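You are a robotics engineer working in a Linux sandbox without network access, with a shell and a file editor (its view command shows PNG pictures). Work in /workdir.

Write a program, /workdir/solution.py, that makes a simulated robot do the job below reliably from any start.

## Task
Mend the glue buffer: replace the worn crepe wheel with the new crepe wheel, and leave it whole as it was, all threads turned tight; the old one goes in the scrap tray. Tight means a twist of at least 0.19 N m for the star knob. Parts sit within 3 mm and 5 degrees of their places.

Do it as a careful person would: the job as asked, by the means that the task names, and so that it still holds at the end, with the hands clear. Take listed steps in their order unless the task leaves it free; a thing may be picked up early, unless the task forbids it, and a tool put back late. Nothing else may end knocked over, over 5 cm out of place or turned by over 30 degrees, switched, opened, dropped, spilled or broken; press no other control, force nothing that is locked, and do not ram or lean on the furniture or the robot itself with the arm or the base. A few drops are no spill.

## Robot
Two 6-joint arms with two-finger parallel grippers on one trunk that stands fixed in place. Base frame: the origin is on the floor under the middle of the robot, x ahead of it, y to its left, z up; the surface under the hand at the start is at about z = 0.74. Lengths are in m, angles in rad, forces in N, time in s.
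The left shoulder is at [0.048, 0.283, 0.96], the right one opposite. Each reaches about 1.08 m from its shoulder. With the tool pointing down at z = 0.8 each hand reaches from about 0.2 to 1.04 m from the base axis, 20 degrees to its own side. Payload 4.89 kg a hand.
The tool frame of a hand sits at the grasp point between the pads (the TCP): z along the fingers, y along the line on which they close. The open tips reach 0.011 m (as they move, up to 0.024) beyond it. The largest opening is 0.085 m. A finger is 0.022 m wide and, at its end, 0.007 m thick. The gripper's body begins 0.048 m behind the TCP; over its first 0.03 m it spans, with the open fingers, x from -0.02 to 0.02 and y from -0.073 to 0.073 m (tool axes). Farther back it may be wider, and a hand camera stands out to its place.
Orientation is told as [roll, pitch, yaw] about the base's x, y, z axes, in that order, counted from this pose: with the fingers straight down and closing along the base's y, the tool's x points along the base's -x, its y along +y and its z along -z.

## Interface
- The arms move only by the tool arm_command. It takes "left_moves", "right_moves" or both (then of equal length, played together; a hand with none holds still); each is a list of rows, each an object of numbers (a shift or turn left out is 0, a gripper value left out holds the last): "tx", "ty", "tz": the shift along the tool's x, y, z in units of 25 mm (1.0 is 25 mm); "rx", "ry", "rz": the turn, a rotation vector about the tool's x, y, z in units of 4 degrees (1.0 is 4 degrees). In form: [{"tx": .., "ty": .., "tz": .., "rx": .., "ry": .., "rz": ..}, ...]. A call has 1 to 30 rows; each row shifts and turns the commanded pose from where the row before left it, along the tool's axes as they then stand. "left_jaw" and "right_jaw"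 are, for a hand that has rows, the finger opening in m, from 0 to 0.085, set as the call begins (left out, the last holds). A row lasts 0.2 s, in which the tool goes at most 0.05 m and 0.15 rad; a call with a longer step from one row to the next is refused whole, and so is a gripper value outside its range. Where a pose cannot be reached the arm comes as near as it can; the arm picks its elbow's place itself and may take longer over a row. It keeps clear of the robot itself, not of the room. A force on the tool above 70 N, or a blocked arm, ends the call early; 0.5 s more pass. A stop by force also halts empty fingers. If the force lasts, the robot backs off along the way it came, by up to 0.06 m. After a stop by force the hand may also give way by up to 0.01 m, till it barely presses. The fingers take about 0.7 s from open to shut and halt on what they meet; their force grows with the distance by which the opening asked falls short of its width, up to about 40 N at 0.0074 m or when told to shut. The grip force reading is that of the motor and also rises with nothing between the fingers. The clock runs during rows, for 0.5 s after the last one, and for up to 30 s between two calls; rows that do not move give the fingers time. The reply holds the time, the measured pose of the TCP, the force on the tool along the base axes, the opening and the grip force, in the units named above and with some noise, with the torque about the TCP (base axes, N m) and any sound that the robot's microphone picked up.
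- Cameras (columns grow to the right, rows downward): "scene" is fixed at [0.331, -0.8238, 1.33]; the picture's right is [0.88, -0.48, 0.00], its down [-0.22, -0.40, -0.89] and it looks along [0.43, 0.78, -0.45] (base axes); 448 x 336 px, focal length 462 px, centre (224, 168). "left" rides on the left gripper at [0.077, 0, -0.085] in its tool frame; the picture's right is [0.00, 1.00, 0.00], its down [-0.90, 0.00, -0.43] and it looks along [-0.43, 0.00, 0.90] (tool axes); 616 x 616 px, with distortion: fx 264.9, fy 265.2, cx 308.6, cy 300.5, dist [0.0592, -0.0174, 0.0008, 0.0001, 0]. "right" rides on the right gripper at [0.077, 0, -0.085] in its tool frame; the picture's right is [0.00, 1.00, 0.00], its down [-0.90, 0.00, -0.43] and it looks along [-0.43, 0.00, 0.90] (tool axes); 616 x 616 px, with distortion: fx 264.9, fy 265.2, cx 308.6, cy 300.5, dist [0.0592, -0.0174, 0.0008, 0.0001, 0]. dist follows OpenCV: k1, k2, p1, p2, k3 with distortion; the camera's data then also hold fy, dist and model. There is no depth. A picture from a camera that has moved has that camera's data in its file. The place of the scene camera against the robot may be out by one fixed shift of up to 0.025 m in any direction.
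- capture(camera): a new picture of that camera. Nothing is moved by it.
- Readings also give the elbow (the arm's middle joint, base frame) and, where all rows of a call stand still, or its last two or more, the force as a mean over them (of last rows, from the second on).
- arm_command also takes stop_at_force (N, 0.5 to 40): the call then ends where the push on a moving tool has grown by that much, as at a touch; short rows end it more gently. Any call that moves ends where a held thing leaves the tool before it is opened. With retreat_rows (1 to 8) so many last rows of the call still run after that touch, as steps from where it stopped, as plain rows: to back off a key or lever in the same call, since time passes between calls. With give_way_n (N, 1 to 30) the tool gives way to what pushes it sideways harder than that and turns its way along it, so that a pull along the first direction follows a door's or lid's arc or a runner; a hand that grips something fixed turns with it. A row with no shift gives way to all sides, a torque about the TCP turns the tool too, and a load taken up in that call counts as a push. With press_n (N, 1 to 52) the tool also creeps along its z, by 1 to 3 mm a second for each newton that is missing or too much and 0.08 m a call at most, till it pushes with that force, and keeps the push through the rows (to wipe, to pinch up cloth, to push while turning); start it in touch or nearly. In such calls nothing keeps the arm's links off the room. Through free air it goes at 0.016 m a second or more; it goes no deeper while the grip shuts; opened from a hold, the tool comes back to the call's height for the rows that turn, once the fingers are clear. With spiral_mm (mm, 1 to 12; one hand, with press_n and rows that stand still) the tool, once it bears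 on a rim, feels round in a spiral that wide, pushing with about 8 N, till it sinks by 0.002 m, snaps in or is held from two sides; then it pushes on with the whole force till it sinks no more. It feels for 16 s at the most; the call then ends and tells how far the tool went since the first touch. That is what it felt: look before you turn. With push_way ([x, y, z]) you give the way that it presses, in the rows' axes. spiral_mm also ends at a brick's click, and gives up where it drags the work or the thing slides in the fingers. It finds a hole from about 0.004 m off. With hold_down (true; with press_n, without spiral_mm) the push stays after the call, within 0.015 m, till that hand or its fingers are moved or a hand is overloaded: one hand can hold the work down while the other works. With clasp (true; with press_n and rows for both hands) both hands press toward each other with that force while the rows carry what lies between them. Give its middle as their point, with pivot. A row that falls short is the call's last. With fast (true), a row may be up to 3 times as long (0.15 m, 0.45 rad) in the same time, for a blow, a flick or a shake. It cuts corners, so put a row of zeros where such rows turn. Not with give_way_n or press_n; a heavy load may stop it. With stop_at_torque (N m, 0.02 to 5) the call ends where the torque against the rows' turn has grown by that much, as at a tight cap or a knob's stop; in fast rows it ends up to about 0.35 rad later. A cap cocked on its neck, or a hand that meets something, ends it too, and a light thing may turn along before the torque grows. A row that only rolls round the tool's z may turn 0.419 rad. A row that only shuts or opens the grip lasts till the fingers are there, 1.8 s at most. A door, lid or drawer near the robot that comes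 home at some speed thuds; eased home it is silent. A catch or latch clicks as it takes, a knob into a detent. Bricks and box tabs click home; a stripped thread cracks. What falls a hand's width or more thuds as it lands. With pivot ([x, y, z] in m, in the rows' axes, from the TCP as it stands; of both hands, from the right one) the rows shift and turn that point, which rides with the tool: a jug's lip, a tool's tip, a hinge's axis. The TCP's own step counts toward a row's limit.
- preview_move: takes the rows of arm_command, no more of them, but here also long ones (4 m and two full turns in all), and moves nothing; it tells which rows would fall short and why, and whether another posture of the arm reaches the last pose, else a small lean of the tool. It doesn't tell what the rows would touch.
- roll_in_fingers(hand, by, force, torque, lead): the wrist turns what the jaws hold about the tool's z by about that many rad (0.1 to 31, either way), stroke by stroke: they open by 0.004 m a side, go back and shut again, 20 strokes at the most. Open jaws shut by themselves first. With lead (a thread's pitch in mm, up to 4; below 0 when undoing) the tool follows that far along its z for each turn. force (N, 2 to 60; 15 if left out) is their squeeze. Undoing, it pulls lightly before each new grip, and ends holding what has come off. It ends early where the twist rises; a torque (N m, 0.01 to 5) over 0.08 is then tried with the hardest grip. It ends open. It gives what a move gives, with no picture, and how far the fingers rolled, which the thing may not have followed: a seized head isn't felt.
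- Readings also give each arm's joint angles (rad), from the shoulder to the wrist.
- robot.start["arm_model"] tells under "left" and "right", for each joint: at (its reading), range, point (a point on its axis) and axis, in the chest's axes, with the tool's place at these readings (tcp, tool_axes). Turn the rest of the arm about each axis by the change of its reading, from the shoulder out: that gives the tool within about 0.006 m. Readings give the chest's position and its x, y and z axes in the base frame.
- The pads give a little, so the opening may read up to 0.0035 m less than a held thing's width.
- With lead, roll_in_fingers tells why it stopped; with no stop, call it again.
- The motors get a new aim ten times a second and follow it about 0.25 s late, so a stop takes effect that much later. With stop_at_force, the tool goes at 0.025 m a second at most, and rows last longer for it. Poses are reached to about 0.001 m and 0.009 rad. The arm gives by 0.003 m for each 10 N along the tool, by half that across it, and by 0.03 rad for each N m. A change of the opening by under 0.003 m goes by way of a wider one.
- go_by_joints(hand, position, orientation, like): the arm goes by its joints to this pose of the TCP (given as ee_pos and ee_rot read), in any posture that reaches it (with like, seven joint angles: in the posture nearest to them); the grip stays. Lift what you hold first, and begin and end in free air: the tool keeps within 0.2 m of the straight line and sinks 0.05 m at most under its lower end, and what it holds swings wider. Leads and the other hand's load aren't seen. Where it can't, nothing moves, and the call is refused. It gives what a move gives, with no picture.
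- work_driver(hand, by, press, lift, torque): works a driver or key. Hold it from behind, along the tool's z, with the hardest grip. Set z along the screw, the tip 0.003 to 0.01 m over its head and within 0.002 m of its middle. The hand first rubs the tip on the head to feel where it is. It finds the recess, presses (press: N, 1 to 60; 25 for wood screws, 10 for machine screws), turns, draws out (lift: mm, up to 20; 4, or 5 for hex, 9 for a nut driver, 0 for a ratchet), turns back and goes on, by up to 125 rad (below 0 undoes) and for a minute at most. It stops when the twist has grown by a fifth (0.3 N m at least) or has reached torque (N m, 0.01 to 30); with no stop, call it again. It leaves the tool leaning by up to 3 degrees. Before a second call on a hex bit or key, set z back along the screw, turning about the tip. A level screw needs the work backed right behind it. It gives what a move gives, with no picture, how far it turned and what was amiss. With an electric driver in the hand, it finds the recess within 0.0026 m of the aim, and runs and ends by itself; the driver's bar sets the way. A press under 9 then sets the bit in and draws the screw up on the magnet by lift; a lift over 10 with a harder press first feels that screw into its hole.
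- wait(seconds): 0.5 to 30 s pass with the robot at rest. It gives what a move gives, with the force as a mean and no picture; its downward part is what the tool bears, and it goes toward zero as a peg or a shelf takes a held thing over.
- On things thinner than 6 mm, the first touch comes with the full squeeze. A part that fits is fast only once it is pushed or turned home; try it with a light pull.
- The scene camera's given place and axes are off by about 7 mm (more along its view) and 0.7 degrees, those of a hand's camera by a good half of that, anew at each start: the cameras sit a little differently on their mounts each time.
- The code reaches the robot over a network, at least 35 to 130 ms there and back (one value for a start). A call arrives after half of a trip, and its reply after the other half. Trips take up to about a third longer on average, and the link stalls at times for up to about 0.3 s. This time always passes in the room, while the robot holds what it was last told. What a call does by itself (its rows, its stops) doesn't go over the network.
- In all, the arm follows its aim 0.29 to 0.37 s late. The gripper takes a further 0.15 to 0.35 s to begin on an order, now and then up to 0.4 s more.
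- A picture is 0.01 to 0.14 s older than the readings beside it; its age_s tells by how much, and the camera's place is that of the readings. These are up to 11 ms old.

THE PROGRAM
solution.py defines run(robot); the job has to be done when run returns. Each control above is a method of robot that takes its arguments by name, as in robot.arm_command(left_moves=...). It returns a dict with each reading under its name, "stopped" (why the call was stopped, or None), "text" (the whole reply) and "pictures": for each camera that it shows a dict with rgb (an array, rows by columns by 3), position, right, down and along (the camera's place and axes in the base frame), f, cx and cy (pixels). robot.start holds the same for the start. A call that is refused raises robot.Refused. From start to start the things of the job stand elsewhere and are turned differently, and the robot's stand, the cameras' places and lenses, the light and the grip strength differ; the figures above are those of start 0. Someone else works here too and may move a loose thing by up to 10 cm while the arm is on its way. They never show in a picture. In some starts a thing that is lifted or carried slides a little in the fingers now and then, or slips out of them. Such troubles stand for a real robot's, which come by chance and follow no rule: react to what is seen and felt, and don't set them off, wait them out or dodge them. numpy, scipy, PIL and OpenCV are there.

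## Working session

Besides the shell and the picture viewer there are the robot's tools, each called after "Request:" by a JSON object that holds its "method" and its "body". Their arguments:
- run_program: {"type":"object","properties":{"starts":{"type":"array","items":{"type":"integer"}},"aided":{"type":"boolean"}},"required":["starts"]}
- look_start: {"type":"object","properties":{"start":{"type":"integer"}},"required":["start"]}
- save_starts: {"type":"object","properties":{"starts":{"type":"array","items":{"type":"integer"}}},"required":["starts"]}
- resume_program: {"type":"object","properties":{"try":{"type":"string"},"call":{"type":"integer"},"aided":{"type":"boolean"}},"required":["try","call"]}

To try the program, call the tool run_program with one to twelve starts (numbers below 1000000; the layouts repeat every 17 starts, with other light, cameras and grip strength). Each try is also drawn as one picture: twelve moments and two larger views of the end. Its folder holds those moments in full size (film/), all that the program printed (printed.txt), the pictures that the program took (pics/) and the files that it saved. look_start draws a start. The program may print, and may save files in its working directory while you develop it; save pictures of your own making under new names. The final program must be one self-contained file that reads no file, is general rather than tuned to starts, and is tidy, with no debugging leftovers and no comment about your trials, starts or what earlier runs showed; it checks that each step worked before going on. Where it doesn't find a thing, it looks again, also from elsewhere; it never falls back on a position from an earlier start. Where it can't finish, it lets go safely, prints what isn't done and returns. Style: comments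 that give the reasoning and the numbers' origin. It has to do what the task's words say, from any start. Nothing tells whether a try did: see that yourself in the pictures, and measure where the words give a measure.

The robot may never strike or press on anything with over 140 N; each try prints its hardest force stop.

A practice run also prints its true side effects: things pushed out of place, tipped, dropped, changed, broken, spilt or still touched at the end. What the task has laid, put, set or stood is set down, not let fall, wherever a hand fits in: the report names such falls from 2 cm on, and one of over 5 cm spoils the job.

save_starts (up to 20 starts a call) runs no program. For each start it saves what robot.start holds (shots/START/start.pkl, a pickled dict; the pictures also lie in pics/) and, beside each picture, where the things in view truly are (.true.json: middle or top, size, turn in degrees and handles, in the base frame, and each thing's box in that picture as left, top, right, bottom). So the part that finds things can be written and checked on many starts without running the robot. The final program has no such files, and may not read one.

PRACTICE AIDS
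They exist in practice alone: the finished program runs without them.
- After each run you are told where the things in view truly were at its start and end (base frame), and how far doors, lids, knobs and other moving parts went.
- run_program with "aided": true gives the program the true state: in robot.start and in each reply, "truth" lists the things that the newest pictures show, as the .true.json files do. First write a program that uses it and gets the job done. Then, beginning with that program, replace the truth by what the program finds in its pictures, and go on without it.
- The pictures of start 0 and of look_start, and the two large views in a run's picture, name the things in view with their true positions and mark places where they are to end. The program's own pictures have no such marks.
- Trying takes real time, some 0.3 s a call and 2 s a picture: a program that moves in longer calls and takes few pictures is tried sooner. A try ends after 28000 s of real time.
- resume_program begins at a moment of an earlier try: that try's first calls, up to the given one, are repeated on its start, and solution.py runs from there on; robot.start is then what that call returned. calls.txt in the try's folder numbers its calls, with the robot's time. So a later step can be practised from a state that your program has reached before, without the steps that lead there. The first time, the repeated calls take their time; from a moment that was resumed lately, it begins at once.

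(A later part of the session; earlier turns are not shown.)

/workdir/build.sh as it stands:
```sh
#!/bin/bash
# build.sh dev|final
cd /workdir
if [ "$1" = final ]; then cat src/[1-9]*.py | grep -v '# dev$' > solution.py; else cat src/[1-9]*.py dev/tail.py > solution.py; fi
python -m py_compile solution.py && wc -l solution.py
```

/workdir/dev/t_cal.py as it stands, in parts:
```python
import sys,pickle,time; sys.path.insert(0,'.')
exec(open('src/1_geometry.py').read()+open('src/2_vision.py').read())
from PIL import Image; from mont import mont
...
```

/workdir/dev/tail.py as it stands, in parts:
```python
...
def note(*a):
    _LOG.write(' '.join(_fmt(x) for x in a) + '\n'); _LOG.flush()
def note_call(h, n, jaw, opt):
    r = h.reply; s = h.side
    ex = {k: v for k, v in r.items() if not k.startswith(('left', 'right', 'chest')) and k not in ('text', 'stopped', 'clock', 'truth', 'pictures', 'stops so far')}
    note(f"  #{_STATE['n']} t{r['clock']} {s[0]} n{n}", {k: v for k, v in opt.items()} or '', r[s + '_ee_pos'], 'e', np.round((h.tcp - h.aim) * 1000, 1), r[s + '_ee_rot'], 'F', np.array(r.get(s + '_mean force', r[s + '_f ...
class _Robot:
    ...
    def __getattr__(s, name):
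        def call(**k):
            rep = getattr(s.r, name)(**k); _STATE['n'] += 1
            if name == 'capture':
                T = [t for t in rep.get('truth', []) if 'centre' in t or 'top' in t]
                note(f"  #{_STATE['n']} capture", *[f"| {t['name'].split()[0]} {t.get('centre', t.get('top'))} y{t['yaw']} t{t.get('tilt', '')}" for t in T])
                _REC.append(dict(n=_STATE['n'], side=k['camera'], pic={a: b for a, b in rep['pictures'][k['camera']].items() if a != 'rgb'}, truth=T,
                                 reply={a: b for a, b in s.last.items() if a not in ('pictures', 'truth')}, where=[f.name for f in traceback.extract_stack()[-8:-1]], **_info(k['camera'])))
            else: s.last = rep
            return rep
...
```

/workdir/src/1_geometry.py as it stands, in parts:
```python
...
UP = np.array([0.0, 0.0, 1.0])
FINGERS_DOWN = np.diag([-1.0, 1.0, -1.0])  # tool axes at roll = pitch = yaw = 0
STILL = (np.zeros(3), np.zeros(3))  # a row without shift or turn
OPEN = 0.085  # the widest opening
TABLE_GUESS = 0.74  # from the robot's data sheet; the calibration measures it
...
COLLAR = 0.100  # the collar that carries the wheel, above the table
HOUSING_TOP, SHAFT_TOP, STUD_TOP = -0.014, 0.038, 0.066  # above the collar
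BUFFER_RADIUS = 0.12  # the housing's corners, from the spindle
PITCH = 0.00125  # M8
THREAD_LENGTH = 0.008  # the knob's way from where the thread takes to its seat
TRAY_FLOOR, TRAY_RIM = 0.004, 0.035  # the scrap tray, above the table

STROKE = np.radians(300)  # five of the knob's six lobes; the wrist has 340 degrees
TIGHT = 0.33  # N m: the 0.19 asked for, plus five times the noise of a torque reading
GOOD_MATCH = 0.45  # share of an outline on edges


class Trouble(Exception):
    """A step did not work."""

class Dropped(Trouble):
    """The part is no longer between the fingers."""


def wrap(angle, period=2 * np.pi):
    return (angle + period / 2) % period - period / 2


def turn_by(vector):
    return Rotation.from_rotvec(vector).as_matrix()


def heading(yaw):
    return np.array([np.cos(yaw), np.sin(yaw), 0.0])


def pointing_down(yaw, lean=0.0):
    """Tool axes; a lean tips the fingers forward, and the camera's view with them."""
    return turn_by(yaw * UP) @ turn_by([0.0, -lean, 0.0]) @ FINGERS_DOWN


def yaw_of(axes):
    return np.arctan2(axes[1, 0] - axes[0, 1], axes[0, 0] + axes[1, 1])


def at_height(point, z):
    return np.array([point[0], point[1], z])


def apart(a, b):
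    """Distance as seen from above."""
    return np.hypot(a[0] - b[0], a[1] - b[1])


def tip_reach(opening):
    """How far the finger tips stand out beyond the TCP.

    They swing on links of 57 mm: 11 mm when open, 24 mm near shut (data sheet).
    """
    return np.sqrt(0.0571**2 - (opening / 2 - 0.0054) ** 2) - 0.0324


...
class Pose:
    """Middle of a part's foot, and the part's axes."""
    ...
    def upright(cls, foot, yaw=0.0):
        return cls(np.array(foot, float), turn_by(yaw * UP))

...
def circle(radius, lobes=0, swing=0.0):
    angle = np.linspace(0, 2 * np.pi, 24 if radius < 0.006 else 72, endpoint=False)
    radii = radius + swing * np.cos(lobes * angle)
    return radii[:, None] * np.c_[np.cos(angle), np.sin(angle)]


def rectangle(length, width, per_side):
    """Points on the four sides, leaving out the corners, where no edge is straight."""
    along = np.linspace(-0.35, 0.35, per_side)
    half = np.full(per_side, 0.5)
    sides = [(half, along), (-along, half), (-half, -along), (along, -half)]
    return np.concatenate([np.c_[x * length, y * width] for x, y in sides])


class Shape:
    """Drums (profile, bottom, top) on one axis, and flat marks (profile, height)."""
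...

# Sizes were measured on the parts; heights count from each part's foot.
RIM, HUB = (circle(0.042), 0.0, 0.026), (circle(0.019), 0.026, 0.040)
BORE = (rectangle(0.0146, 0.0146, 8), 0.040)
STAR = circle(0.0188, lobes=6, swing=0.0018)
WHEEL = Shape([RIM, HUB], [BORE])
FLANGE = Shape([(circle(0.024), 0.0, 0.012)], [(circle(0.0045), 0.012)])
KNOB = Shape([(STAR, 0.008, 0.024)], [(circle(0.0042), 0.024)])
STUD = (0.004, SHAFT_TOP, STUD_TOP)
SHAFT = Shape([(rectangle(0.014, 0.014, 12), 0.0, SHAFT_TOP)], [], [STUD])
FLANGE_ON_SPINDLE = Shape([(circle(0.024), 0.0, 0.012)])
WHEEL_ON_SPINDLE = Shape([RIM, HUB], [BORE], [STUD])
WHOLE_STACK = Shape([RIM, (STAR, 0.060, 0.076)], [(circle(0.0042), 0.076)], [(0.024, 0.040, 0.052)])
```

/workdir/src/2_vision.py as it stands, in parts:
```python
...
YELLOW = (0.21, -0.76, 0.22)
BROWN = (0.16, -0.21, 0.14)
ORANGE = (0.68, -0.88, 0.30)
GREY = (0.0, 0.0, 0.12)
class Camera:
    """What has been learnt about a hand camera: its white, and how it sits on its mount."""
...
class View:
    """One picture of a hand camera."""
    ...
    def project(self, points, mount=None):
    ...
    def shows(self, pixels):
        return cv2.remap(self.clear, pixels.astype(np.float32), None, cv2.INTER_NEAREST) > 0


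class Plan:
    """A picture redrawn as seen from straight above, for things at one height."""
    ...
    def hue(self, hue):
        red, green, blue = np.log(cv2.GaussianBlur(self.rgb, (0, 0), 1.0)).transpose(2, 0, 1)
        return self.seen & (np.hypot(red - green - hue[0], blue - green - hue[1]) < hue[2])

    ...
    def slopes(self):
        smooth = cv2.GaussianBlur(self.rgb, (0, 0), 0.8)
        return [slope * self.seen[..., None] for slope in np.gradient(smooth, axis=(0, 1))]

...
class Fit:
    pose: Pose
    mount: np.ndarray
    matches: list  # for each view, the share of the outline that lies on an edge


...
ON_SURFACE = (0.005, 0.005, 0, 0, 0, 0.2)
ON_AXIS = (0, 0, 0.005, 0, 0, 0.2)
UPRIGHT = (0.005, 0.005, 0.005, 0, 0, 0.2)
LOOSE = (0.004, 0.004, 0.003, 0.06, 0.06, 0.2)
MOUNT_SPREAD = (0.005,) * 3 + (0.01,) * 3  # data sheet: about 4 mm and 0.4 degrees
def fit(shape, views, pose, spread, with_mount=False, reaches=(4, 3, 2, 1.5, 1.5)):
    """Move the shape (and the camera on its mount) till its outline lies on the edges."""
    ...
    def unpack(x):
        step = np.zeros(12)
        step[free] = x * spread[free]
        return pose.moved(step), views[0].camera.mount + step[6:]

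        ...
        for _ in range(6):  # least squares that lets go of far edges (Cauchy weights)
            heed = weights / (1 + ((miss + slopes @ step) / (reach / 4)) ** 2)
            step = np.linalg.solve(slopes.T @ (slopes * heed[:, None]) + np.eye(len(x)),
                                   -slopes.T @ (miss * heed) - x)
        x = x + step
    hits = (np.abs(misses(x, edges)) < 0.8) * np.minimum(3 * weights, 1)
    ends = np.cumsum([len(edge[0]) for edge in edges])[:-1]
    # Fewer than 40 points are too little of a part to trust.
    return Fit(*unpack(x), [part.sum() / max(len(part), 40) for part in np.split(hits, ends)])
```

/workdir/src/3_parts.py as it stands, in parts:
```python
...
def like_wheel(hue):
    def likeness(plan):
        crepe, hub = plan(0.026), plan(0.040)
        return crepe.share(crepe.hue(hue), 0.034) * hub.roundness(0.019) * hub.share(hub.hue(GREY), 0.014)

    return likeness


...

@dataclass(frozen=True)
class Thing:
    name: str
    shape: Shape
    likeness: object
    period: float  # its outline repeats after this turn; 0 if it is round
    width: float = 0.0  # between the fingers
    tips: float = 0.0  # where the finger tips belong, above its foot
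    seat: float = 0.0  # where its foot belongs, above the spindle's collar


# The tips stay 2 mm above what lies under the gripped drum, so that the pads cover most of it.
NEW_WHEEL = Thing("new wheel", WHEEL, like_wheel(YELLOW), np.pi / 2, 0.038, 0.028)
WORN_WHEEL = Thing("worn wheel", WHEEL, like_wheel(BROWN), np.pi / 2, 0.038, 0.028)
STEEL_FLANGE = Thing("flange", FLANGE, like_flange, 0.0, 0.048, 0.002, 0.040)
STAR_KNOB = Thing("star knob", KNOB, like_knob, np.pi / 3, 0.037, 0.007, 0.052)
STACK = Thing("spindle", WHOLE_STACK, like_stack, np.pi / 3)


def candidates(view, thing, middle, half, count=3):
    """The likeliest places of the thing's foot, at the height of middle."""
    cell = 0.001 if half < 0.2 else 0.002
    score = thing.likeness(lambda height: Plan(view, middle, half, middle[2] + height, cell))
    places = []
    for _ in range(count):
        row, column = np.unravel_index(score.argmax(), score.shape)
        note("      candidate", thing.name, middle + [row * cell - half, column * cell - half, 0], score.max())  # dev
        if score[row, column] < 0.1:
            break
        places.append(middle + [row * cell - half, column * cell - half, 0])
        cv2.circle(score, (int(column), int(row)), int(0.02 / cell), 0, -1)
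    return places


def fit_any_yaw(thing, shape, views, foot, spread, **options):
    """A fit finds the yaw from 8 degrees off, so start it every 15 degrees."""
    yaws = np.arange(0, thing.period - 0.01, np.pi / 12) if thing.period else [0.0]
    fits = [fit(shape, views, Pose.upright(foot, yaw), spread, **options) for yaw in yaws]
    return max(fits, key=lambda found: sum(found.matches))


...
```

```bash
cd /workdir && cp -r src /tmp/src_v1 && python - <<'EOF'
import re
p='src/1_geometry.py'; s=open(p).read()
s=s.replace('''STROKE = np.radians(300)  # five of the knob's six lobes; the wrist has 340 degrees
TIGHT = 0.33  # N m: the 0.19 asked for, plus five times the noise of a torque reading
GOOD_MATCH = 0.45  # share of an outline on edges
''','''STROKE = np.radians(300)  # five of the knob's six lobes; the wrist has 350 degrees
FEED = PITCH * STROKE / (2 * np.pi)  # the knob's way in one stroke
TIGHT = 0.30  # N m: the 0.19 asked for, plus six times the noise of three readings' mean
GOOD_MATCH = 0.6  # share of an outline on edges: a part gives over 0.75, anything else under 0.35
''')
s=s.replace('''class Dropped(Trouble):
    """The part is no longer between the fingers."""


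''','')
s=s.replace('''def heading(yaw):''','''def turn_of(matrix):
    return Rotation.from_matrix(matrix).as_rotvec()


def heading(yaw):''')
i=s.index('# Sizes were measured on the parts')
s=s[:i]+'''# Sizes were measured on the parts; heights count from each part's foot.
RIM, HUB = (circle(0.0419), 0.0, 0.026), (circle(0.019), 0.026, 0.040)
DISC = (circle(0.0239), 0.0, 0.012)
STAR = circle(0.0189, lobes=6, swing=0.0018)
WHEEL = Shape([RIM, HUB], [(rectangle(0.0147, 0.0147, 8), 0.040)])
FLANGE = Shape([DISC], [(circle(0.0045), 0.012)])
KNOB = Shape([(STAR, 0.0072, 0.024)], [(circle(0.0044), 0.024)])
# On the spindle the stud hides some of the bore, and the gap round the shaft looks wider.
WHEEL_ON_SPINDLE = Shape([RIM, HUB], [(rectangle(0.015, 0.015, 8), 0.040)], [(0.004, SHAFT_TOP, STUD_TOP)])
FLANGE_ON_SPINDLE = Shape([DISC])
WHOLE_STACK = Shape([RIM, (STAR, 0.0592, 0.076)], [(circle(0.0044), 0.076)], [(0.024, 0.040, 0.052)])
'''
open(p,'w').write(s)

p='src/2_vision.py'; s=open(p).read()
s=s.replace('''ON_AXIS = (0, 0, 0.005, 0, 0, 0.2)
''','')
s=s.replace('''    matches: list  # for each view, the share of the outline that lies on an edge
''','''    match: float  # the share of the outline that lies on edges, in the worst of the views
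''')
s=s.replace('''    return Fit(*unpack(x), [part.sum() / max(len(part), 40) for part in np.split(hits, ends)])''','''    return Fit(*unpack(x), min(part.sum() / max(len(part), 40) for part in np.split(hits, ends)))''')
open(p,'w').write(s)

p='src/3_parts.py'; s=open(p).read()
i=s.index('@dataclass(frozen=True)')
s=s[:i]+'''@dataclass(frozen=True)
class Thing:
    name: str
    shape: Shape
    likeness: object
    period: float  # its outline repeats after this turn; 0 if it is round
    mounted: Shape = None  # its shape as it shows on the spindle
    width: float = 0.0  # between the fingers
    tips: float = 0.0  # where the finger tips belong, above its foot
    seat: float = 0.0  # where its foot belongs, above the spindle's collar


# The tips stay 2 mm above what lies under the gripped drum, so that the pads cover most of it.
NEW_WHEEL = Thing("new wheel", WHEEL, like_wheel(YELLOW), np.pi / 2, WHEEL_ON_SPINDLE, 0.038, 0.028)
WORN_WHEEL = Thing("worn wheel", WHEEL, like_wheel(BROWN), np.pi / 2, WHEEL_ON_SPINDLE, 0.038, 0.028)
STEEL_FLANGE = Thing("flange", FLANGE, like_flange, 0.0, FLANGE_ON_SPINDLE, 0.048, 0.002, 0.040)
STAR_KNOB = Thing("star knob", KNOB, like_knob, np.pi / 3, KNOB, 0.037, 0.007, 0.052)
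STACK = Thing("spindle", WHOLE_STACK, like_stack, np.pi / 3)


def candidates(view, thing, middle, half, count=3):
    """The likeliest places of the thing's foot, at the height of middle."""
    cell = 0.001 if half < 0.2 else 0.002
    score = thing.likeness(lambda height: Plan(view, middle, half, middle[2] + height, cell))
    places = []
    for _ in range(count):
        row, column = np.unravel_index(score.argmax(), score.shape)
        note("      candidate", thing.name, middle + [row * cell - half, column * cell - half, 0], score.max())  # dev
        if score[row, column] < 0.1:
            break
        places.append(middle + [row * cell - half, column * cell - half, 0])
        cv2.circle(score, (int(column), int(row)), int(0.02 / cell), 0, -1)
    return places


def fit_any_yaw(thing, shape, views, pose, spread, **options):
    """A fit finds the yaw from 8 degrees off, so start it every 15 degrees."""
    yaws = np.arange(0, thing.period - 0.01, np.pi / 12) if thing.period else [0.0]
    fits = [fit(shape, views, Pose(pose.foot, pose.axes @ turn_by(yaw * UP)), spread, **options)
            for yaw in yaws]
    return max(fits, key=lambda found: found.match)


def first_fit(thing, shape, views, poses, spreads):
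    """The pose of the first good fit, trying the spreads and the poses in turn, or None."""
    for spread in spreads:
        for pose in poses:
            found = fit_any_yaw(thing, shape, views, pose, spread, reaches=(6, 4, 3, 2, 1.5, 1.5))
            note("    fit", thing.name, found.pose.foot, np.degrees(found.pose.tilt), np.degrees(found.pose.yaw), found.match)  # dev
            if found.match > GOOD_MATCH:
                # Once more from there: the first start may have been far enough off to bias it.
                return fit(shape, views, found.pose, spread).pose
    return None


def locate(view, thing, middle, half):
    """Pose of the thing standing within half of middle, or None."""
    poses = [Pose.upright(foot) for foot in candidates(view, thing, middle, half)]
    return first_fit(thing, thing.shape, [view], poses, (ON_SURFACE, LOOSE))


def locate_tray(view, middle):
    """Middle of the orange tray's floor (or None), and whether its whole rim shows."""
    plan = Plan(view, middle, 0.4, middle[2] + TRAY_RIM, 0.002)
    count, labels, stats, _ = cv2.connectedComponentsWithStats(plan.hue(ORANGE).astype(np.uint8))
    areas = stats[1:, cv2.CC_STAT_AREA] * plan.cell**2
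    if count < 2 or areas.max() < 0.003:  # a sixth of the tray
        return None, False
    centre, sides, _ = cv2.minAreaRect(plan.points[labels == 1 + areas.argmax(), :2].astype(np.float32))
    note("    tray", np.array(centre), np.array(sides))  # dev
    # The rim measures 0.136 by 0.145 m.
    whole = abs(min(sides) - 0.136) < 0.009 and abs(max(sides) - 0.145) < 0.009
    return at_height(centre, middle[2] + TRAY_FLOOR), whole
'''
open(p,'w').write(s)
EOF
cat > src/4_hand.py <<'EOF'


# ---------------------------------------------------------------- a hand


class Hand:
    """One arm with its gripper and camera, moved by poses in the base frame."""

    def __init__(self, robot, side, places):
        self.robot, self.side = robot, side
        self.places = places  # thing: where it was last known to be; shared by both hands
        self.reply = robot.start
        self.camera = Camera()
        self.base = np.add(robot.start["chest position"], robot.start["arm_model"][side]["point"][0])
        self.held = None  # the thing in the fingers
        self.grasp = None  # its pose in the tool's axes
        self._reset_aim()

    def reading(self, name):
        return self.reply[f"{self.side}_{name}"]

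    @property
    def tcp(self):
        return np.array(self.reading("ee_pos"))

    @property
    def axes(self):
        return Rotation.from_euler("xyz", self.reading("ee_rot")).as_matrix() @ FINGERS_DOWN

    @property
    def opening(self):
        return self.reading("gripper_width")

    @property
    def held_pose(self):
        return Pose(self.tcp + self.axes @ self.grasp.foot, self.axes @ self.grasp.axes)

    def azimuth(self, point):
        """The yaw at which the wrist is in the middle of its range over this point."""
        x, y = point[:2] - self.base[:2]
        # By the arm's model, the wrist sits 0.133 m inside the arm's plane.
        offset = np.arcsin(0.133 / max(np.hypot(x, y), 0.2))
        return np.arctan2(y, x) + (offset if self.side == "left" else -offset)

    # Rows count from the commanded pose, the aim, which no reading gives. It is kept by dead
    # reckoning, and a Kalman filter corrects it whenever the tool is at rest in free air.

    def _reset_aim(self):
        self.aim, self.aim_axes = self.tcp, self.axes
        self.doubt = np.array([0.002, 0.008]) ** 2  # variances of place and orientation

    def _learn_aim(self, travel):
        # The tool comes to rest some 0.6 mm (after a long way 1.6 mm) and 4 mrad off its aim.
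        scatter = np.array([0.0006 + 0.01 * min(travel, 0.1), 0.004]) ** 2
        self.doubt += [self.doubt[1] * travel**2, 0] + scatter / 200
        gain = self.doubt / (self.doubt + scatter)
        self.doubt *= 1 - gain
        self.aim = self.aim + gain[0] * (self.tcp - self.aim)
        self.aim_axes = turn_by(gain[1] * turn_of(self.axes @ self.aim_axes.T)) @ self.aim_axes

    def play(self, steps, jaw=None, **options):
        """Send steps of (shift, turn) in the tool's axes. Returns why they were stopped, or ""."""
        rows = [dict(zip(("tx", "ty", "tz", "rx", "ry", "rz"),
                         map(float, np.r_[shift / 0.025, np.degrees(turn) / 4])))
                for shift, turn in steps]
        if jaw is not None and not self.held:
            options[f"{self.side}_jaw"] = jaw
        try:
            self.reply = self.robot.arm_command(**{f"{self.side}_moves": rows}, **options)
        except self.robot.Refused as refusal:
            raise Trouble(f"the {self.side} arm refused a move ({refusal})") from refusal
        stopped, start = self.reply["stopped"] or "", self.aim
        for shift, turn in steps:
            self.aim, self.aim_axes = self.aim + self.aim_axes @ shift, self.aim_axes @ turn_by(turn)
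        note_call(self, len(steps), options)  # dev
        if "row's line" in stopped:  # a touch leaves the aim on its way, level with the tool
            way = (self.aim - start) / np.linalg.norm(self.aim - start)
            self.aim = start + way * ((self.tcp - start) @ way)
        elif stopped or "press_n" in options:
            self._reset_aim()
        # The pads give by up to 3.5 mm; twice that narrower, and there is nothing between them.
        if self.held and ("left the tool" in stopped or self.opening < self.held.width - 0.007):
            name = self.held.name
            self.release()
            raise Trouble(f"the {name} slipped out of the fingers")
        return stopped

    def _steps_to(self, point, axes, stride):
        """A straight path whose yaw keeps off the gap in the wrist's range."""
        ends = []
        for place, frame in ((self.aim, self.aim_axes), (point, axes)):
            middle = self.azimuth(place)
            yaw = middle + wrap(yaw_of(frame @ FINGERS_DOWN) - middle)
            ends.append(np.r_[place, yaw, turn_of(turn_by(-yaw * UP) @ frame @ FINGERS_DOWN)])
        change = ends[1] - ends[0]
        swing = abs(change[3]) + np.linalg.norm(change[4:])
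        count = int(max(np.linalg.norm(change[:3]) / stride, swing / 0.14)) + 1  # a row may turn 0.15
        path = np.linspace(*ends, count + 1)
        frames = [turn_by(at[3] * UP) @ turn_by(at[4:]) @ FINGERS_DOWN for at in path]
        return [(change[:3] / count @ a, turn_of(a.T @ b)) for a, b in zip(frames, frames[1:])]

    def _run(self, steps, jaw=None, **options):
        for first in range(0, len(steps), 30):  # a call takes 30 rows
            stopped = self.play(steps[first : first + 30], jaw, **options)
            if stopped:
                return stopped
        return ""

    def move(self, point, axes=None, jaw=None):
        """Move through free air, and wait out the lag of arm (0.37 s) and camera (0.14 s)."""
        axes = self.aim_axes if axes is None else axes
        for _ in range(2):
            travel = np.linalg.norm(point - self.aim)
            if self._run(self._steps_to(point, axes, 0.03) + [STILL] * 2, jaw):
                raise Trouble(f"the {self.side} hand was stopped on its way")
            if np.linalg.norm(self.tcp - point) < 0.008:
                return self._learn_aim(travel)
            self._reset_aim()
        raise Trouble(f"the {self.side} hand does not reach {np.round(point, 2)}")

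    def feel(self, point, force, stride=0.004):
        """Move slowly till the push has grown by force. Returns whether it met something."""
        return bool(self._run(self._steps_to(point, self.aim_axes, stride), stop_at_force=force))

    def roll(self, angle, sink=0.0, stride=0.4, **options):
        """Turn about the fingers' axis (above 0 is clockwise from above), sinking evenly."""
        count = int(abs(angle) / stride) + 1
        return self.play([(UP * sink / count, UP * angle / count)] * count, **options)

    def grip(self, thing, pose):
        """Shut on the thing at this pose, and check that something of its width is there."""
        self.play([STILL], jaw=0)
        if abs(self.opening - thing.width) > 0.0045:
            raise Trouble(f"the fingers missed the {thing.name}")
        self.held = thing
        self.note_grasp(pose)
        self.grasp.foot[1] = 0  # the fingers have centred it

    def note_grasp(self, pose):
        self.grasp = Pose((pose.foot - self.tcp) @ self.axes, self.axes.T @ pose.axes)

    def release(self):
        """Open by 8 mm a side."""
        width = self.opening
        if self.held:
            self.places[self.held], width = self.held_pose.foot, self.held.width
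        self.held = None
        self.play([STILL], jaw=min(width + 0.016, OPEN))

    def tool_for(self, foot, yaw):
        """The tool's pose that has the held thing upright at foot, turned to yaw."""
        axes = turn_by(yaw * UP) @ self.grasp.axes.T
        return foot - axes @ self.grasp.foot, axes

    def held_yaw(self, tool_yaw):
        """The held thing's yaw when the tool has this one."""
        return tool_yaw + yaw_of(FINGERS_DOWN @ self.grasp.axes)

    def look(self):
        picture = self.robot.capture(camera=self.side)["pictures"][self.side]
        return View(picture, self.camera, self.tcp, self.axes, self.opening)
EOF
cat > src/5_job.py <<'EOF'


# ---------------------------------------------------------------- the job

# Stances for calibrating a camera on a target, as (yaw from the arm's azimuth, height over the
# knob's top, step along the heading, lean). Opposite yaws part the camera's shift from the
# target's place; different heights and leans part the camera's turn from its shift.
CALIBRATION_STANCES = [(0, 0.09, -0.02, 0.1), (0, 0.035, -0.03, 0.35), (0, 0.035, 0, 0),
                       (1.75, 0.04, 0.06, 0), (2.4, 0.035, 0, 0),
                       (-1.75, 0.04, 0.06, 0), (-2.4, 0.035, 0, 0)]

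# Places from which a hand's camera overlooks the bench, 0.39 m above it.
LOOKOUTS = {"right": [(0.64, -0.12), (0.52, -0.30), (0.52, 0.02), (0.72, -0.28), (0.40, -0.12)],
            "left": [(0.64, 0.20), (0.52, 0.05), (0.70, 0.36), (0.48, 0.32), (0.45, -0.08)]}

# Where the parts are laid aside if there is room, from the spindle: in front of the buffer,
# and the worn wheel to the left, where both hands reach it.
ASIDE = {STAR_KNOB: (-0.21, -0.06), STEEL_FLANGE: (-0.21, 0.0),
         WORN_WHEEL: (-0.21, 0.16), NEW_WHEEL: (-0.21, -0.16)}

# Ways in which a part may have slid between the pads: along the tool's x, along its z, and
# turned about its y. A fit reaches about 3 mm and 0.1 rad from each.
SLIDES = [(x, z, turn) for turn in (0, 0.18, -0.18) for z in (0, 0.005, 0.01) for x in (0, 0.005, -0.005)]

ATTEMPTS = 5


class WheelChange:
    def __init__(self, robot):
        self.places = {}
        self.right, self.left = Hand(robot, "right", self.places), Hand(robot, "left", self.places)
        self.table = TABLE_GUESS
        self.spindle = None  # middle of the collar, on which the wheel sits
        self.shaft_yaw = None
        self.attempt = 0  # of the step at hand

    # ------------------------------------------------------------ getting about

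    @property
    def knob_top(self):
        return self.table + COLLAR + WHOLE_STACK.height

    def clear_height(self, hand):
        """TCP height at which fingers and load pass 15 mm above the knob's place."""
        return self.knob_top + 0.015 + (hand.grasp.foot[2] if hand.held else 0.024)

    def travel(self, hand, point, axes, jaw=None):
        """Up, across and down, so that nothing is swept off the bench."""
        level = self.clear_height(hand)
        if apart(hand.aim, point) > 0.02:
            if hand.aim[2] < level - 0.005:
                hand.move(at_height(hand.aim, level))
            if point[2] < level - 0.005:
                hand.move(at_height(point, level), axes, jaw)
                if hand.feel(point + 0.003 * UP, 8, stride=0.01):
                    raise Trouble(f"something is in the {hand.side} hand's way")
        hand.move(point, axes, jaw)

    def look_from(self, hand, point, axes):
        self.travel(hand, point, axes, OPEN)
        return hand.look()

    def park(self, hand):
        self.travel(hand, np.array([0.40, hand.base[1], self.table + 0.38]), pointing_down(0), OPEN)

    def overlook(self, hand):
        """Pictures of the whole bench, from one lookout after the other."""
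        for x, y in LOOKOUTS[hand.side]:
            yield self.look_from(hand, np.array([x, y, self.table + 0.39]), pointing_down(0, 0.1))

    def roomy_yaw(self, hand, point):
        """The yaw that keeps fingers and camera clear of the buffer and the other parts."""
        def room(yaw):
            ahead, side = heading(yaw), heading(yaw + np.pi / 2)
            fingers, camera = [point + 0.06 * side, point - 0.06 * side], point - 0.09 * ahead
            gaps = [apart(corner, self.spindle) - BUFFER_RADIUS for corner in fingers + [camera]]
            gaps += [apart(finger, foot) - 0.03 for finger in fingers for foot in self.places.values()
                     if apart(foot, point) > 0.03]
            return min(min(gaps), 0.03)

        # Where there is a choice, each attempt comes from another side than the one before.
        middle, liked = hand.azimuth(point), (0, 1.3, -0.7, 0.7, -1.3)[self.attempt]
        turns = np.radians(np.arange(-120, 121, 15))
        return middle + max(turns, key=lambda turn: room(middle + turn) - 0.003 * abs(turn - liked))

    # ------------------------------------------------------------ finding things

    def calibrate(self, hand, thing, foot):
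        """Find how the camera sits on its mount, from views round a thing. Returns its pose, or None."""
        top = UP * thing.shape.height
        views, pixels = [], []
        for turn, height, step, lean in CALIBRATION_STANCES:
            yaw = hand.azimuth(foot) + turn
            stance = at_height(foot, self.knob_top + height) + step * heading(yaw)
            view = self.look_from(hand, stance, pointing_down(yaw, lean))
            places = candidates(view, thing, foot, 0.07, count=1)
            if places:
                views.append(view)
                pixels.append(view.project(places[0] + top))
            elif not views:
                return None
        if len(views) < 5:
            return None

        def misses(x):
            seen = [view.project(foot + top + x[6:], x[:6]) for view in views]
            return np.r_[np.ravel(np.subtract(seen, pixels)), x[:6] / MOUNT_SPREAD]

        rough = least_squares(misses, np.zeros(9), x_scale=1e-3, loss="soft_l1").x
        hand.camera.mount = rough[:6]
        found = fit_any_yaw(thing, thing.shape, views, Pose.upright(foot + rough[6:]), UPRIGHT,
                            with_mount=True, reaches=(6, 5, 4, 3, 3, 2, 2, 1.5, 1.5))
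        note("calibrated", hand.side, found.mount * 1000, found.pose.foot, found.match)  # dev
        # The poorest of seven views sees less than a single good one.
        if found.match < GOOD_MATCH - 0.15:
            hand.camera.mount = np.zeros(6)
            return None
        hand.camera.mount = found.mount
        return found.pose

    def find_spindle(self):
        hand = self.right
        self.park(self.left)
        for view in self.overlook(hand):
            for foot in candidates(view, STACK, at_height(hand.tcp, self.table + COLLAR), 0.35, count=1):
                pose = self.calibrate(hand, STACK, foot)
                if pose:
                    self.spindle, self.table = pose.foot, pose.foot[2] - COLLAR
                    self.places.update(dict.fromkeys((STAR_KNOB, STEEL_FLANGE, WORN_WHEEL), pose.foot))
                    return
        raise Trouble("the buffer's spindle was not found")

    def sight(self, hand, thing):
        """Places where the thing may be: first near its last one, then anywhere on the bench."""
        def guesses(view, middle, half):
            yield from candidates(view, thing, at_height(middle, self.table), half, count=2)
            if apart(middle, self.spindle) < half:  # it may have dropped on the housing
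                yield from candidates(view, thing, self.spindle + HOUSING_TOP * UP, 0.11, count=1)

        if thing in self.places:
            above = at_height(self.places[thing], self.table + 0.23)
            yield from guesses(self.look_from(hand, above, pointing_down(hand.azimuth(above))), above, 0.15)
        for view in self.overlook(hand):
            yield from guesses(view, hand.tcp, 0.35)

    def find(self, hand, thing):
        """Pose of a loose part, seen from just above it; the hand stays there."""
        for foot in self.sight(hand, thing):
            # Look again after every approach: someone may move the part meanwhile.
            for _ in range(4):
                hover = foot + (thing.shape.height + 0.04) * UP
                view = self.look_from(hand, hover, pointing_down(self.roomy_yaw(hand, foot)))
                pose = locate(view, thing, foot, 0.05) or locate(view, thing, foot, 0.13)
                if pose is None:
                    break
                self.places[thing] = pose.foot
                if apart(pose.foot, foot) < 0.015:
                    return pose
                foot = pose.foot
        raise Trouble(f"the {thing.name} was not found")

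    def on_spindle(self, thing):
        """Pose of the part if it is anywhere along the spindle, else None."""
        hand = self.right
        yaw = hand.azimuth(self.spindle)
        above = at_height(self.spindle, self.knob_top + 0.04)
        # Two views 50 mm apart tell the height to some tenths of a millimetre.
        views = [self.look_from(hand, above + step * heading(yaw), pointing_down(yaw)) for step in (0.05, 0)]
        poses = [Pose.upright(self.spindle + z * UP) for z in np.arange(thing.seat, STUD_TOP + 0.004, 0.006)]
        pose = first_fit(thing, thing.mounted, views, poses, (UPRIGHT, LOOSE))
        note("on spindle", thing.name, pose and [(pose.foot - self.seat(thing)) * 1000, np.degrees(pose.yaw), np.degrees(pose.tilt)])  # dev
        return pose

    def free_spot(self, hand, thing):
        """A bare place on the table for the thing, with room for the hand."""
        wish = at_height(self.spindle[:2] + ASIDE[thing], self.table)
        view = self.look_from(hand, wish + 0.33 * UP, pointing_down(0))
        plan = Plan(view, wish, 0.3, self.table, 0.002)
        edges = np.hypot(*plan.slopes()).max(2) > 0.03
        bare = np.pad(plan.hue(GREY) & (plan.light > 0.6) & ~edges, 1).astype(np.uint8)
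        room = cv2.distanceTransform(bare, cv2.DIST_L2, 5)[1:-1, 1:-1] * plan.cell
        for foot in self.places.values():  # the steel flange hardly shows on the table
            room = np.minimum(room, np.linalg.norm(plan.points - foot, axis=2) - 0.03)
        merit = 5 * np.minimum(room, 0.09) - np.linalg.norm(plan.points - wish, axis=2)
        best = np.unravel_index(merit.argmax(), merit.shape)
        note("free spot", plan.points[best], room[best])  # dev
        if room[best] < 0.055:  # a wheel's radius, and what the hand may be off
            raise Trouble("there is no free place on the table")
        return plan.points[best]

    def check_grasp(self, hand):
        """See how the part sits in the fingers now; it may have slid. Returns whether it was seen."""
        thing, expected = hand.held, hand.held_pose
        poses = []
        for x, z, turn in SLIDES:
            swing = turn_by(turn * hand.axes[:, 1])
            foot = hand.tcp + swing @ (expected.foot - hand.tcp) + hand.axes @ [x, 0, z]
            poses.append(Pose(foot, swing @ expected.axes))
        pose = first_fit(thing, thing.shape, [hand.look()], poses, [LOOSE])
        note("in hand", thing.name, pose and [(pose.foot - expected.foot) @ hand.axes * 1000, np.degrees(turn_of(pose.axes @ expected.axes.T) @ hand.axes), pose.foot])  # dev
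        if pose:
            hand.note_grasp(pose)
        return pose is not None

    # ------------------------------------------------------------ picking and placing

    def take_hold(self, hand, thing, pose, yaw):
        """Come down round the part, along its axis, and shut the fingers on it."""
        up = pose.axes[:, 2]
        axes = turn_by(np.cross(UP, up)) @ pointing_down(yaw)
        self.travel(hand, pose.foot + (thing.shape.height + 0.03) * up, axes, thing.width + 0.02)
        if hand.feel(pose.foot + (thing.tips + tip_reach(thing.width)) * up, 8):
            raise Trouble(f"the fingers met something on their way to the {thing.name}")
        hand.grip(thing, pose)

    def pick_up(self, hand, thing):
        pose = self.find(hand, thing)
        self.take_hold(hand, thing, pose, yaw_of(hand.aim_axes @ FINGERS_DOWN))
        hand.move(hand.aim + 0.02 * UP)

    def set_down(self, hand, foot):
        """Stand the held part on a surface, letting go only once it touches."""
        yaw = self.roomy_yaw(hand, foot)
        # At 45 mm the part is still above whatever may have been put there: a wheel has 40 mm.
        self.travel(hand, *hand.tool_for(foot + 0.05 * UP, hand.held_yaw(yaw)))
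        self.check_grasp(hand)
        hand.move(*hand.tool_for(foot + 0.045 * UP, hand.held_yaw(yaw)))
        touched = hand.feel(hand.aim - 0.055 * UP, 4, stride=0.002)
        note("set down", hand.held.name, touched, (hand.held_pose.foot - foot) * 1000)  # dev
        if not touched or hand.held_pose.foot[2] > foot[2] + 0.009:  # the thinnest part has 12 mm
            raise Trouble(f"the {hand.held.name} met no level ground")
        hand.release()
        hand.move(hand.aim + 0.04 * UP)

    # ------------------------------------------------------------ work at the spindle

    def seat(self, thing):
        return self.spindle + thing.seat * UP

    def held_height(self):
        """Of the part in the right hand, above the collar."""
        return self.right.held_pose.foot[2] - self.spindle[2]

    def grip_knob(self, height, turn):
        """Grip the knob anew, height above its seat, with the wrist turned from its middle."""
        hand = self.right
        middle = hand.azimuth(self.spindle)
        foot = self.seat(STAR_KNOB) + height * UP
        hand.release()
        hand.roll(wrap(yaw_of(hand.aim_axes @ FINGERS_DOWN) - middle) - turn)
        hand.move(foot + (STAR_KNOB.tips + tip_reach(STAR_KNOB.width)) * UP, pointing_down(middle + turn))
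        hand.grip(STAR_KNOB, Pose.upright(foot))

    def knob_is_free(self):
        """Pull by 4 mm: a thread holds the hand back with some 7 N, a free knob follows."""
        hand = self.right
        before = hand.tcp[2]
        hand.play([(-0.004 * UP, np.zeros(3)), STILL, STILL])
        free = hand.tcp[2] - before > 0.002
        hand.play([(0.004 * UP, np.zeros(3))])
        return free

    def unscrew_knob(self, height):
        """Undo the knob, which stands height above its seat, till it comes away."""
        hand = self.right
        pose = Pose.upright(self.seat(STAR_KNOB) + height * UP)
        self.take_hold(hand, STAR_KNOB, pose, hand.azimuth(self.spindle) - STROKE / 2)
        for _ in range(14):  # the thread has eight strokes
            hand.roll(-STROKE, -FEED)
            height = min(height + FEED, THREAD_LENGTH)
            if height > THREAD_LENGTH - 2 * FEED and self.knob_is_free():
                return
            self.grip_knob(height, -STROKE / 2)
        raise Trouble("the star knob does not come off")

    def lift_off(self):
        """Draw the held part straight up till it is clear of the stud."""
        hand = self.right
        for _ in range(4):
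            if not hand.feel(hand.aim + (STUD_TOP + 0.01 - self.held_height()) * UP, 15, stride=0.005):
                return
        raise Trouble(f"the {hand.held.name} sticks on the spindle")

    def fetch(self, thing):
        """Get the part into the right hand, from the spindle or from wherever else it is."""
        hand = self.right
        near_spindle = thing in self.places and apart(self.places[thing], self.spindle) < 0.05
        pose = self.on_spindle(thing) if near_spindle else None
        if pose is None:
            return self.pick_up(hand, thing)
        if thing is WORN_WHEEL and self.shaft_yaw is None:
            self.shaft_yaw = pose.yaw  # its square bore shows better than the bare shaft will
        if thing is STAR_KNOB:
            self.unscrew_knob(pose.foot[2] - self.seat(thing)[2])
        else:
            self.take_hold(hand, thing, pose, hand.azimuth(self.spindle))
        return self.lift_off()

    def take_off(self, thing):
        spot = self.free_spot(self.right, thing)
        self.fetch(thing)
        self.set_down(self.right, spot)

    def lower_onto_spindle(self, tool_yaw, rim, goal):
        """Thread the held part over the spindle: it enters at rim and ends at goal, above the collar."""
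        hand, thing = self.right, self.right.held

        def tool_at(height, twist):
            yaw = hand.held_yaw(tool_yaw)
            if thing is NEW_WHEEL:
                yaw += wrap(self.shaft_yaw - yaw, thing.period) + twist
            return hand.tool_for(self.spindle + height * UP, yaw)

        def push(force):
            hand.feel(hand.aim - (self.held_height() - goal + 0.004) * UP, force, stride=0.003)
            note("pushed", thing.name, force, (self.held_height() - goal) * 1000)  # dev

        # The square bore has 0.05 rad of play either way.
        for twist in (0, 0.045, -0.045):
            self.travel(hand, *tool_at(STUD_TOP + 0.018, twist))
            if not self.check_grasp(hand):
                raise Trouble(f"the {thing.name} sits badly in the fingers")
            for gap in (0.012, 0.006):  # short moves end closer to their aim
                hand.move(*tool_at(STUD_TOP + gap, twist))
            push(5)
            if self.held_height() > rim - 0.002:
                hand.play([STILL] * 5, press_n=10, spiral_mm=3)
                note("spiral", thing.name, (self.held_height() - goal) * 1000)  # dev
            if goal + 0.0015 < self.held_height() < rim - 0.002:  # on, but rubbing
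                push(15)
            if self.held_height() > goal + 0.002:
                self.check_grasp(hand)  # it may be home all the same, having slid
            if self.held_height() < goal + 0.003:
                return
            self.lift_off()
        raise Trouble(f"the {thing.name} does not go on")

    def check_seat(self, thing):
        """Half of the 3 mm and 5 degrees allowed are left for what the camera may be off."""
        pose = self.on_spindle(thing)
        if pose is None or np.linalg.norm(pose.foot - self.seat(thing)) > 0.002 or pose.tilt > 0.045:
            raise Trouble(f"the {thing.name} is not on its seat")

    def put_on(self, thing):
        self.fetch(thing)
        rim = SHAFT_TOP if thing is NEW_WHEEL else STUD_TOP
        self.lower_onto_spindle(self.right.azimuth(self.spindle), rim, thing.seat)
        self.right.release()
        self.check_seat(thing)

    def run_knob_down(self):
        """Start the knob on its thread, and turn it till it meets the flange."""
        hand = self.right
        for _ in range(3):
            self.grip_knob(THREAD_LENGTH, STROKE / 2)
            hand.roll(STROKE, FEED + 0.001, 0.25, stop_at_torque=0.12)  # 1 mm more presses with 3 N
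            if not self.knob_is_free():
                break
        else:
            raise Trouble("the star knob's thread did not take")
        height = THREAD_LENGTH - FEED
        for _ in range(12):
            self.grip_knob(height, STROKE / 2)
            # The running thread takes 0.05 N m.
            if not hand.roll(STROKE, FEED, 0.25, stop_at_torque=0.12):
                height = max(height - FEED, 0)
            elif height < 0.003:
                return
        raise Trouble("the star knob does not run down its thread")

    def tighten_knob(self):
        """Turn on in steps of 2 degrees, which add some 0.04 N m each."""
        hand = self.right
        self.grip_knob(0, STROKE / 2)
        twists = [0, 0]
        for _ in range(45):  # enough for the fingers to ride over one lobe and catch again
            hand.roll(0.035)
            twists.append(hand.reading("torque")[2])
            if np.mean(twists[-3:]) > TIGHT:
                return
        raise Trouble("the star knob does not get tight")

    def screw_on_knob(self):
        self.fetch(STAR_KNOB)
        yaw = self.right.azimuth(self.spindle) + STROKE / 2
        self.lower_onto_spindle(yaw, STUD_TOP, STAR_KNOB.seat + THREAD_LENGTH)
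        self.run_knob_down()
        self.tighten_knob()
        self.right.release()
        self.check_seat(STAR_KNOB)

    # ------------------------------------------------------------ the scrap tray

    def sight_tray(self):
        for view in self.overlook(self.left):
            floor, _ = locate_tray(view, at_height(self.left.tcp, self.table))
            if floor is not None:
                return floor
        raise Trouble("the scrap tray was not found")

    def find_tray(self, floor):
        """The middle of the tray's floor, seen from above, and the picture."""
        hand = self.left
        for turn in (1.6, -1.6, 1.6, 0.8):
            # A step past the tray keeps a held wheel out of the view; sideways, it costs no reach.
            yaw = hand.azimuth(floor) + turn
            view = self.look_from(hand, floor + 0.24 * UP + 0.06 * heading(yaw), pointing_down(yaw))
            seen, whole = locate_tray(view, at_height(floor, self.table))
            if whole and apart(seen, floor) < 0.04:
                return seen, view
            floor = self.sight_tray() if seen is None else seen
        raise Trouble("the scrap tray cannot be seen whole")

    def scrap_worn_wheel(self):
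        hand = self.left
        self.park(self.right)
        floor = self.sight_tray()
        if not hand.camera.mount.any():
            if not any(self.calibrate(hand, WORN_WHEEL, foot) for foot in self.sight(hand, WORN_WHEEL)):
                raise Trouble("the worn wheel was not found")
        self.pick_up(hand, WORN_WHEEL)
        floor, _ = self.find_tray(floor)
        self.set_down(hand, floor)
        floor, view = self.find_tray(floor)
        if not locate(view, WORN_WHEEL, floor, 0.03):  # the tray leaves it 25 mm of room a side
            raise Trouble("the worn wheel is not in the tray")

    # ------------------------------------------------------------ the whole job

    def let_go(self, hand):
        """After a mishap: stand a held part down where it is safe, and rise with the hand empty."""
        for _ in range(3):
            try:
                if hand.held:
                    foot = hand.held_pose.foot
                    if apart(foot, self.spindle) < 0.006 and foot[2] < self.spindle[2] + STUD_TOP - 0.002:
                        hand.feel(hand.aim - STUD_TOP * UP, 5)  # the spindle guides it
                    else:
                        self.set_down(hand, self.free_spot(hand, hand.held))
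                hand.release()
                return hand.move(at_height(hand.aim, max(hand.aim[2], self.clear_height(hand))))
            except Trouble as trouble:
                print(f"While letting go, {trouble}.")
                note("TROUBLE letting go", trouble)  # dev

    def persist(self, hand, step, *arguments):
        """Try a step till it works. Each attempt finds its part anew. Returns whether it did."""
        for self.attempt in range(ATTEMPTS):
            try:
                step(*arguments)
                return True
            except Trouble as trouble:
                print(f"Attempt {self.attempt + 1}: {trouble}.")
                note("TROUBLE", trouble)  # dev
                self.let_go(hand)
        return False

    def work(self):
        steps = [("find the spindle", self.find_spindle),
                 ("take off the star knob", self.take_off, STAR_KNOB),
                 ("take off the flange", self.take_off, STEEL_FLANGE),
                 ("take off the worn wheel", self.take_off, WORN_WHEEL),
                 ("fit the new wheel", self.put_on, NEW_WHEEL),
                 ("fit the flange", self.put_on, STEEL_FLANGE),
                 ("screw the star knob tight", self.screw_on_knob)]
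        while steps and self.persist(self.right, *steps[0][1:]):
            del steps[0]
        undone = [step[0] for step in steps]
        if "take off the worn wheel" in undone or not self.persist(self.left, self.scrap_worn_wheel):
            undone.append("put the worn wheel in the scrap tray")
        for hand in (self.left, self.right):
            if not self.persist(hand, self.park, hand):
                undone.append(f"take the {hand.side} hand away")
        print("Not done: " + "; ".join(undone) + "." if undone else "The wheel is changed.")


def run(robot):
    WheelChange(robot).work()
EOF
python - <<'EOF'
p='/workdir/dev/tail.py'; s=open(p).read()
s=s.replace("def note_call(h, n, jaw, opt):","def note_call(h, n, opt):")
s=s.replace("r['stopped'] or '', ex or '')","(r['stopped'] or '').split('): ')[-1][:150], {k[:40]: v for k, v in ex.items() if not k.startswith('stopped')} or '')")
s=s.replace("""for t in rep.get('truth', []) if 'centre' in t or 'top' in t]""","""for t in rep.get('truth', []) if ('centre' in t or 'top' in t) and not t['name'].startswith(('felt', 'leaf'))]""")
s=s.replace("{k: v for k, v in opt.items()} or ''","{k.split('_')[-1]: round(v, 3) for k, v in opt.items()} or ''")
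open(p,'w').write(s)
EOF
./build.sh dev; python -m pyflakes solution.py 2>&1 | head
```

```text
1145 solution.py
python3.13: No module named pyflakes
```

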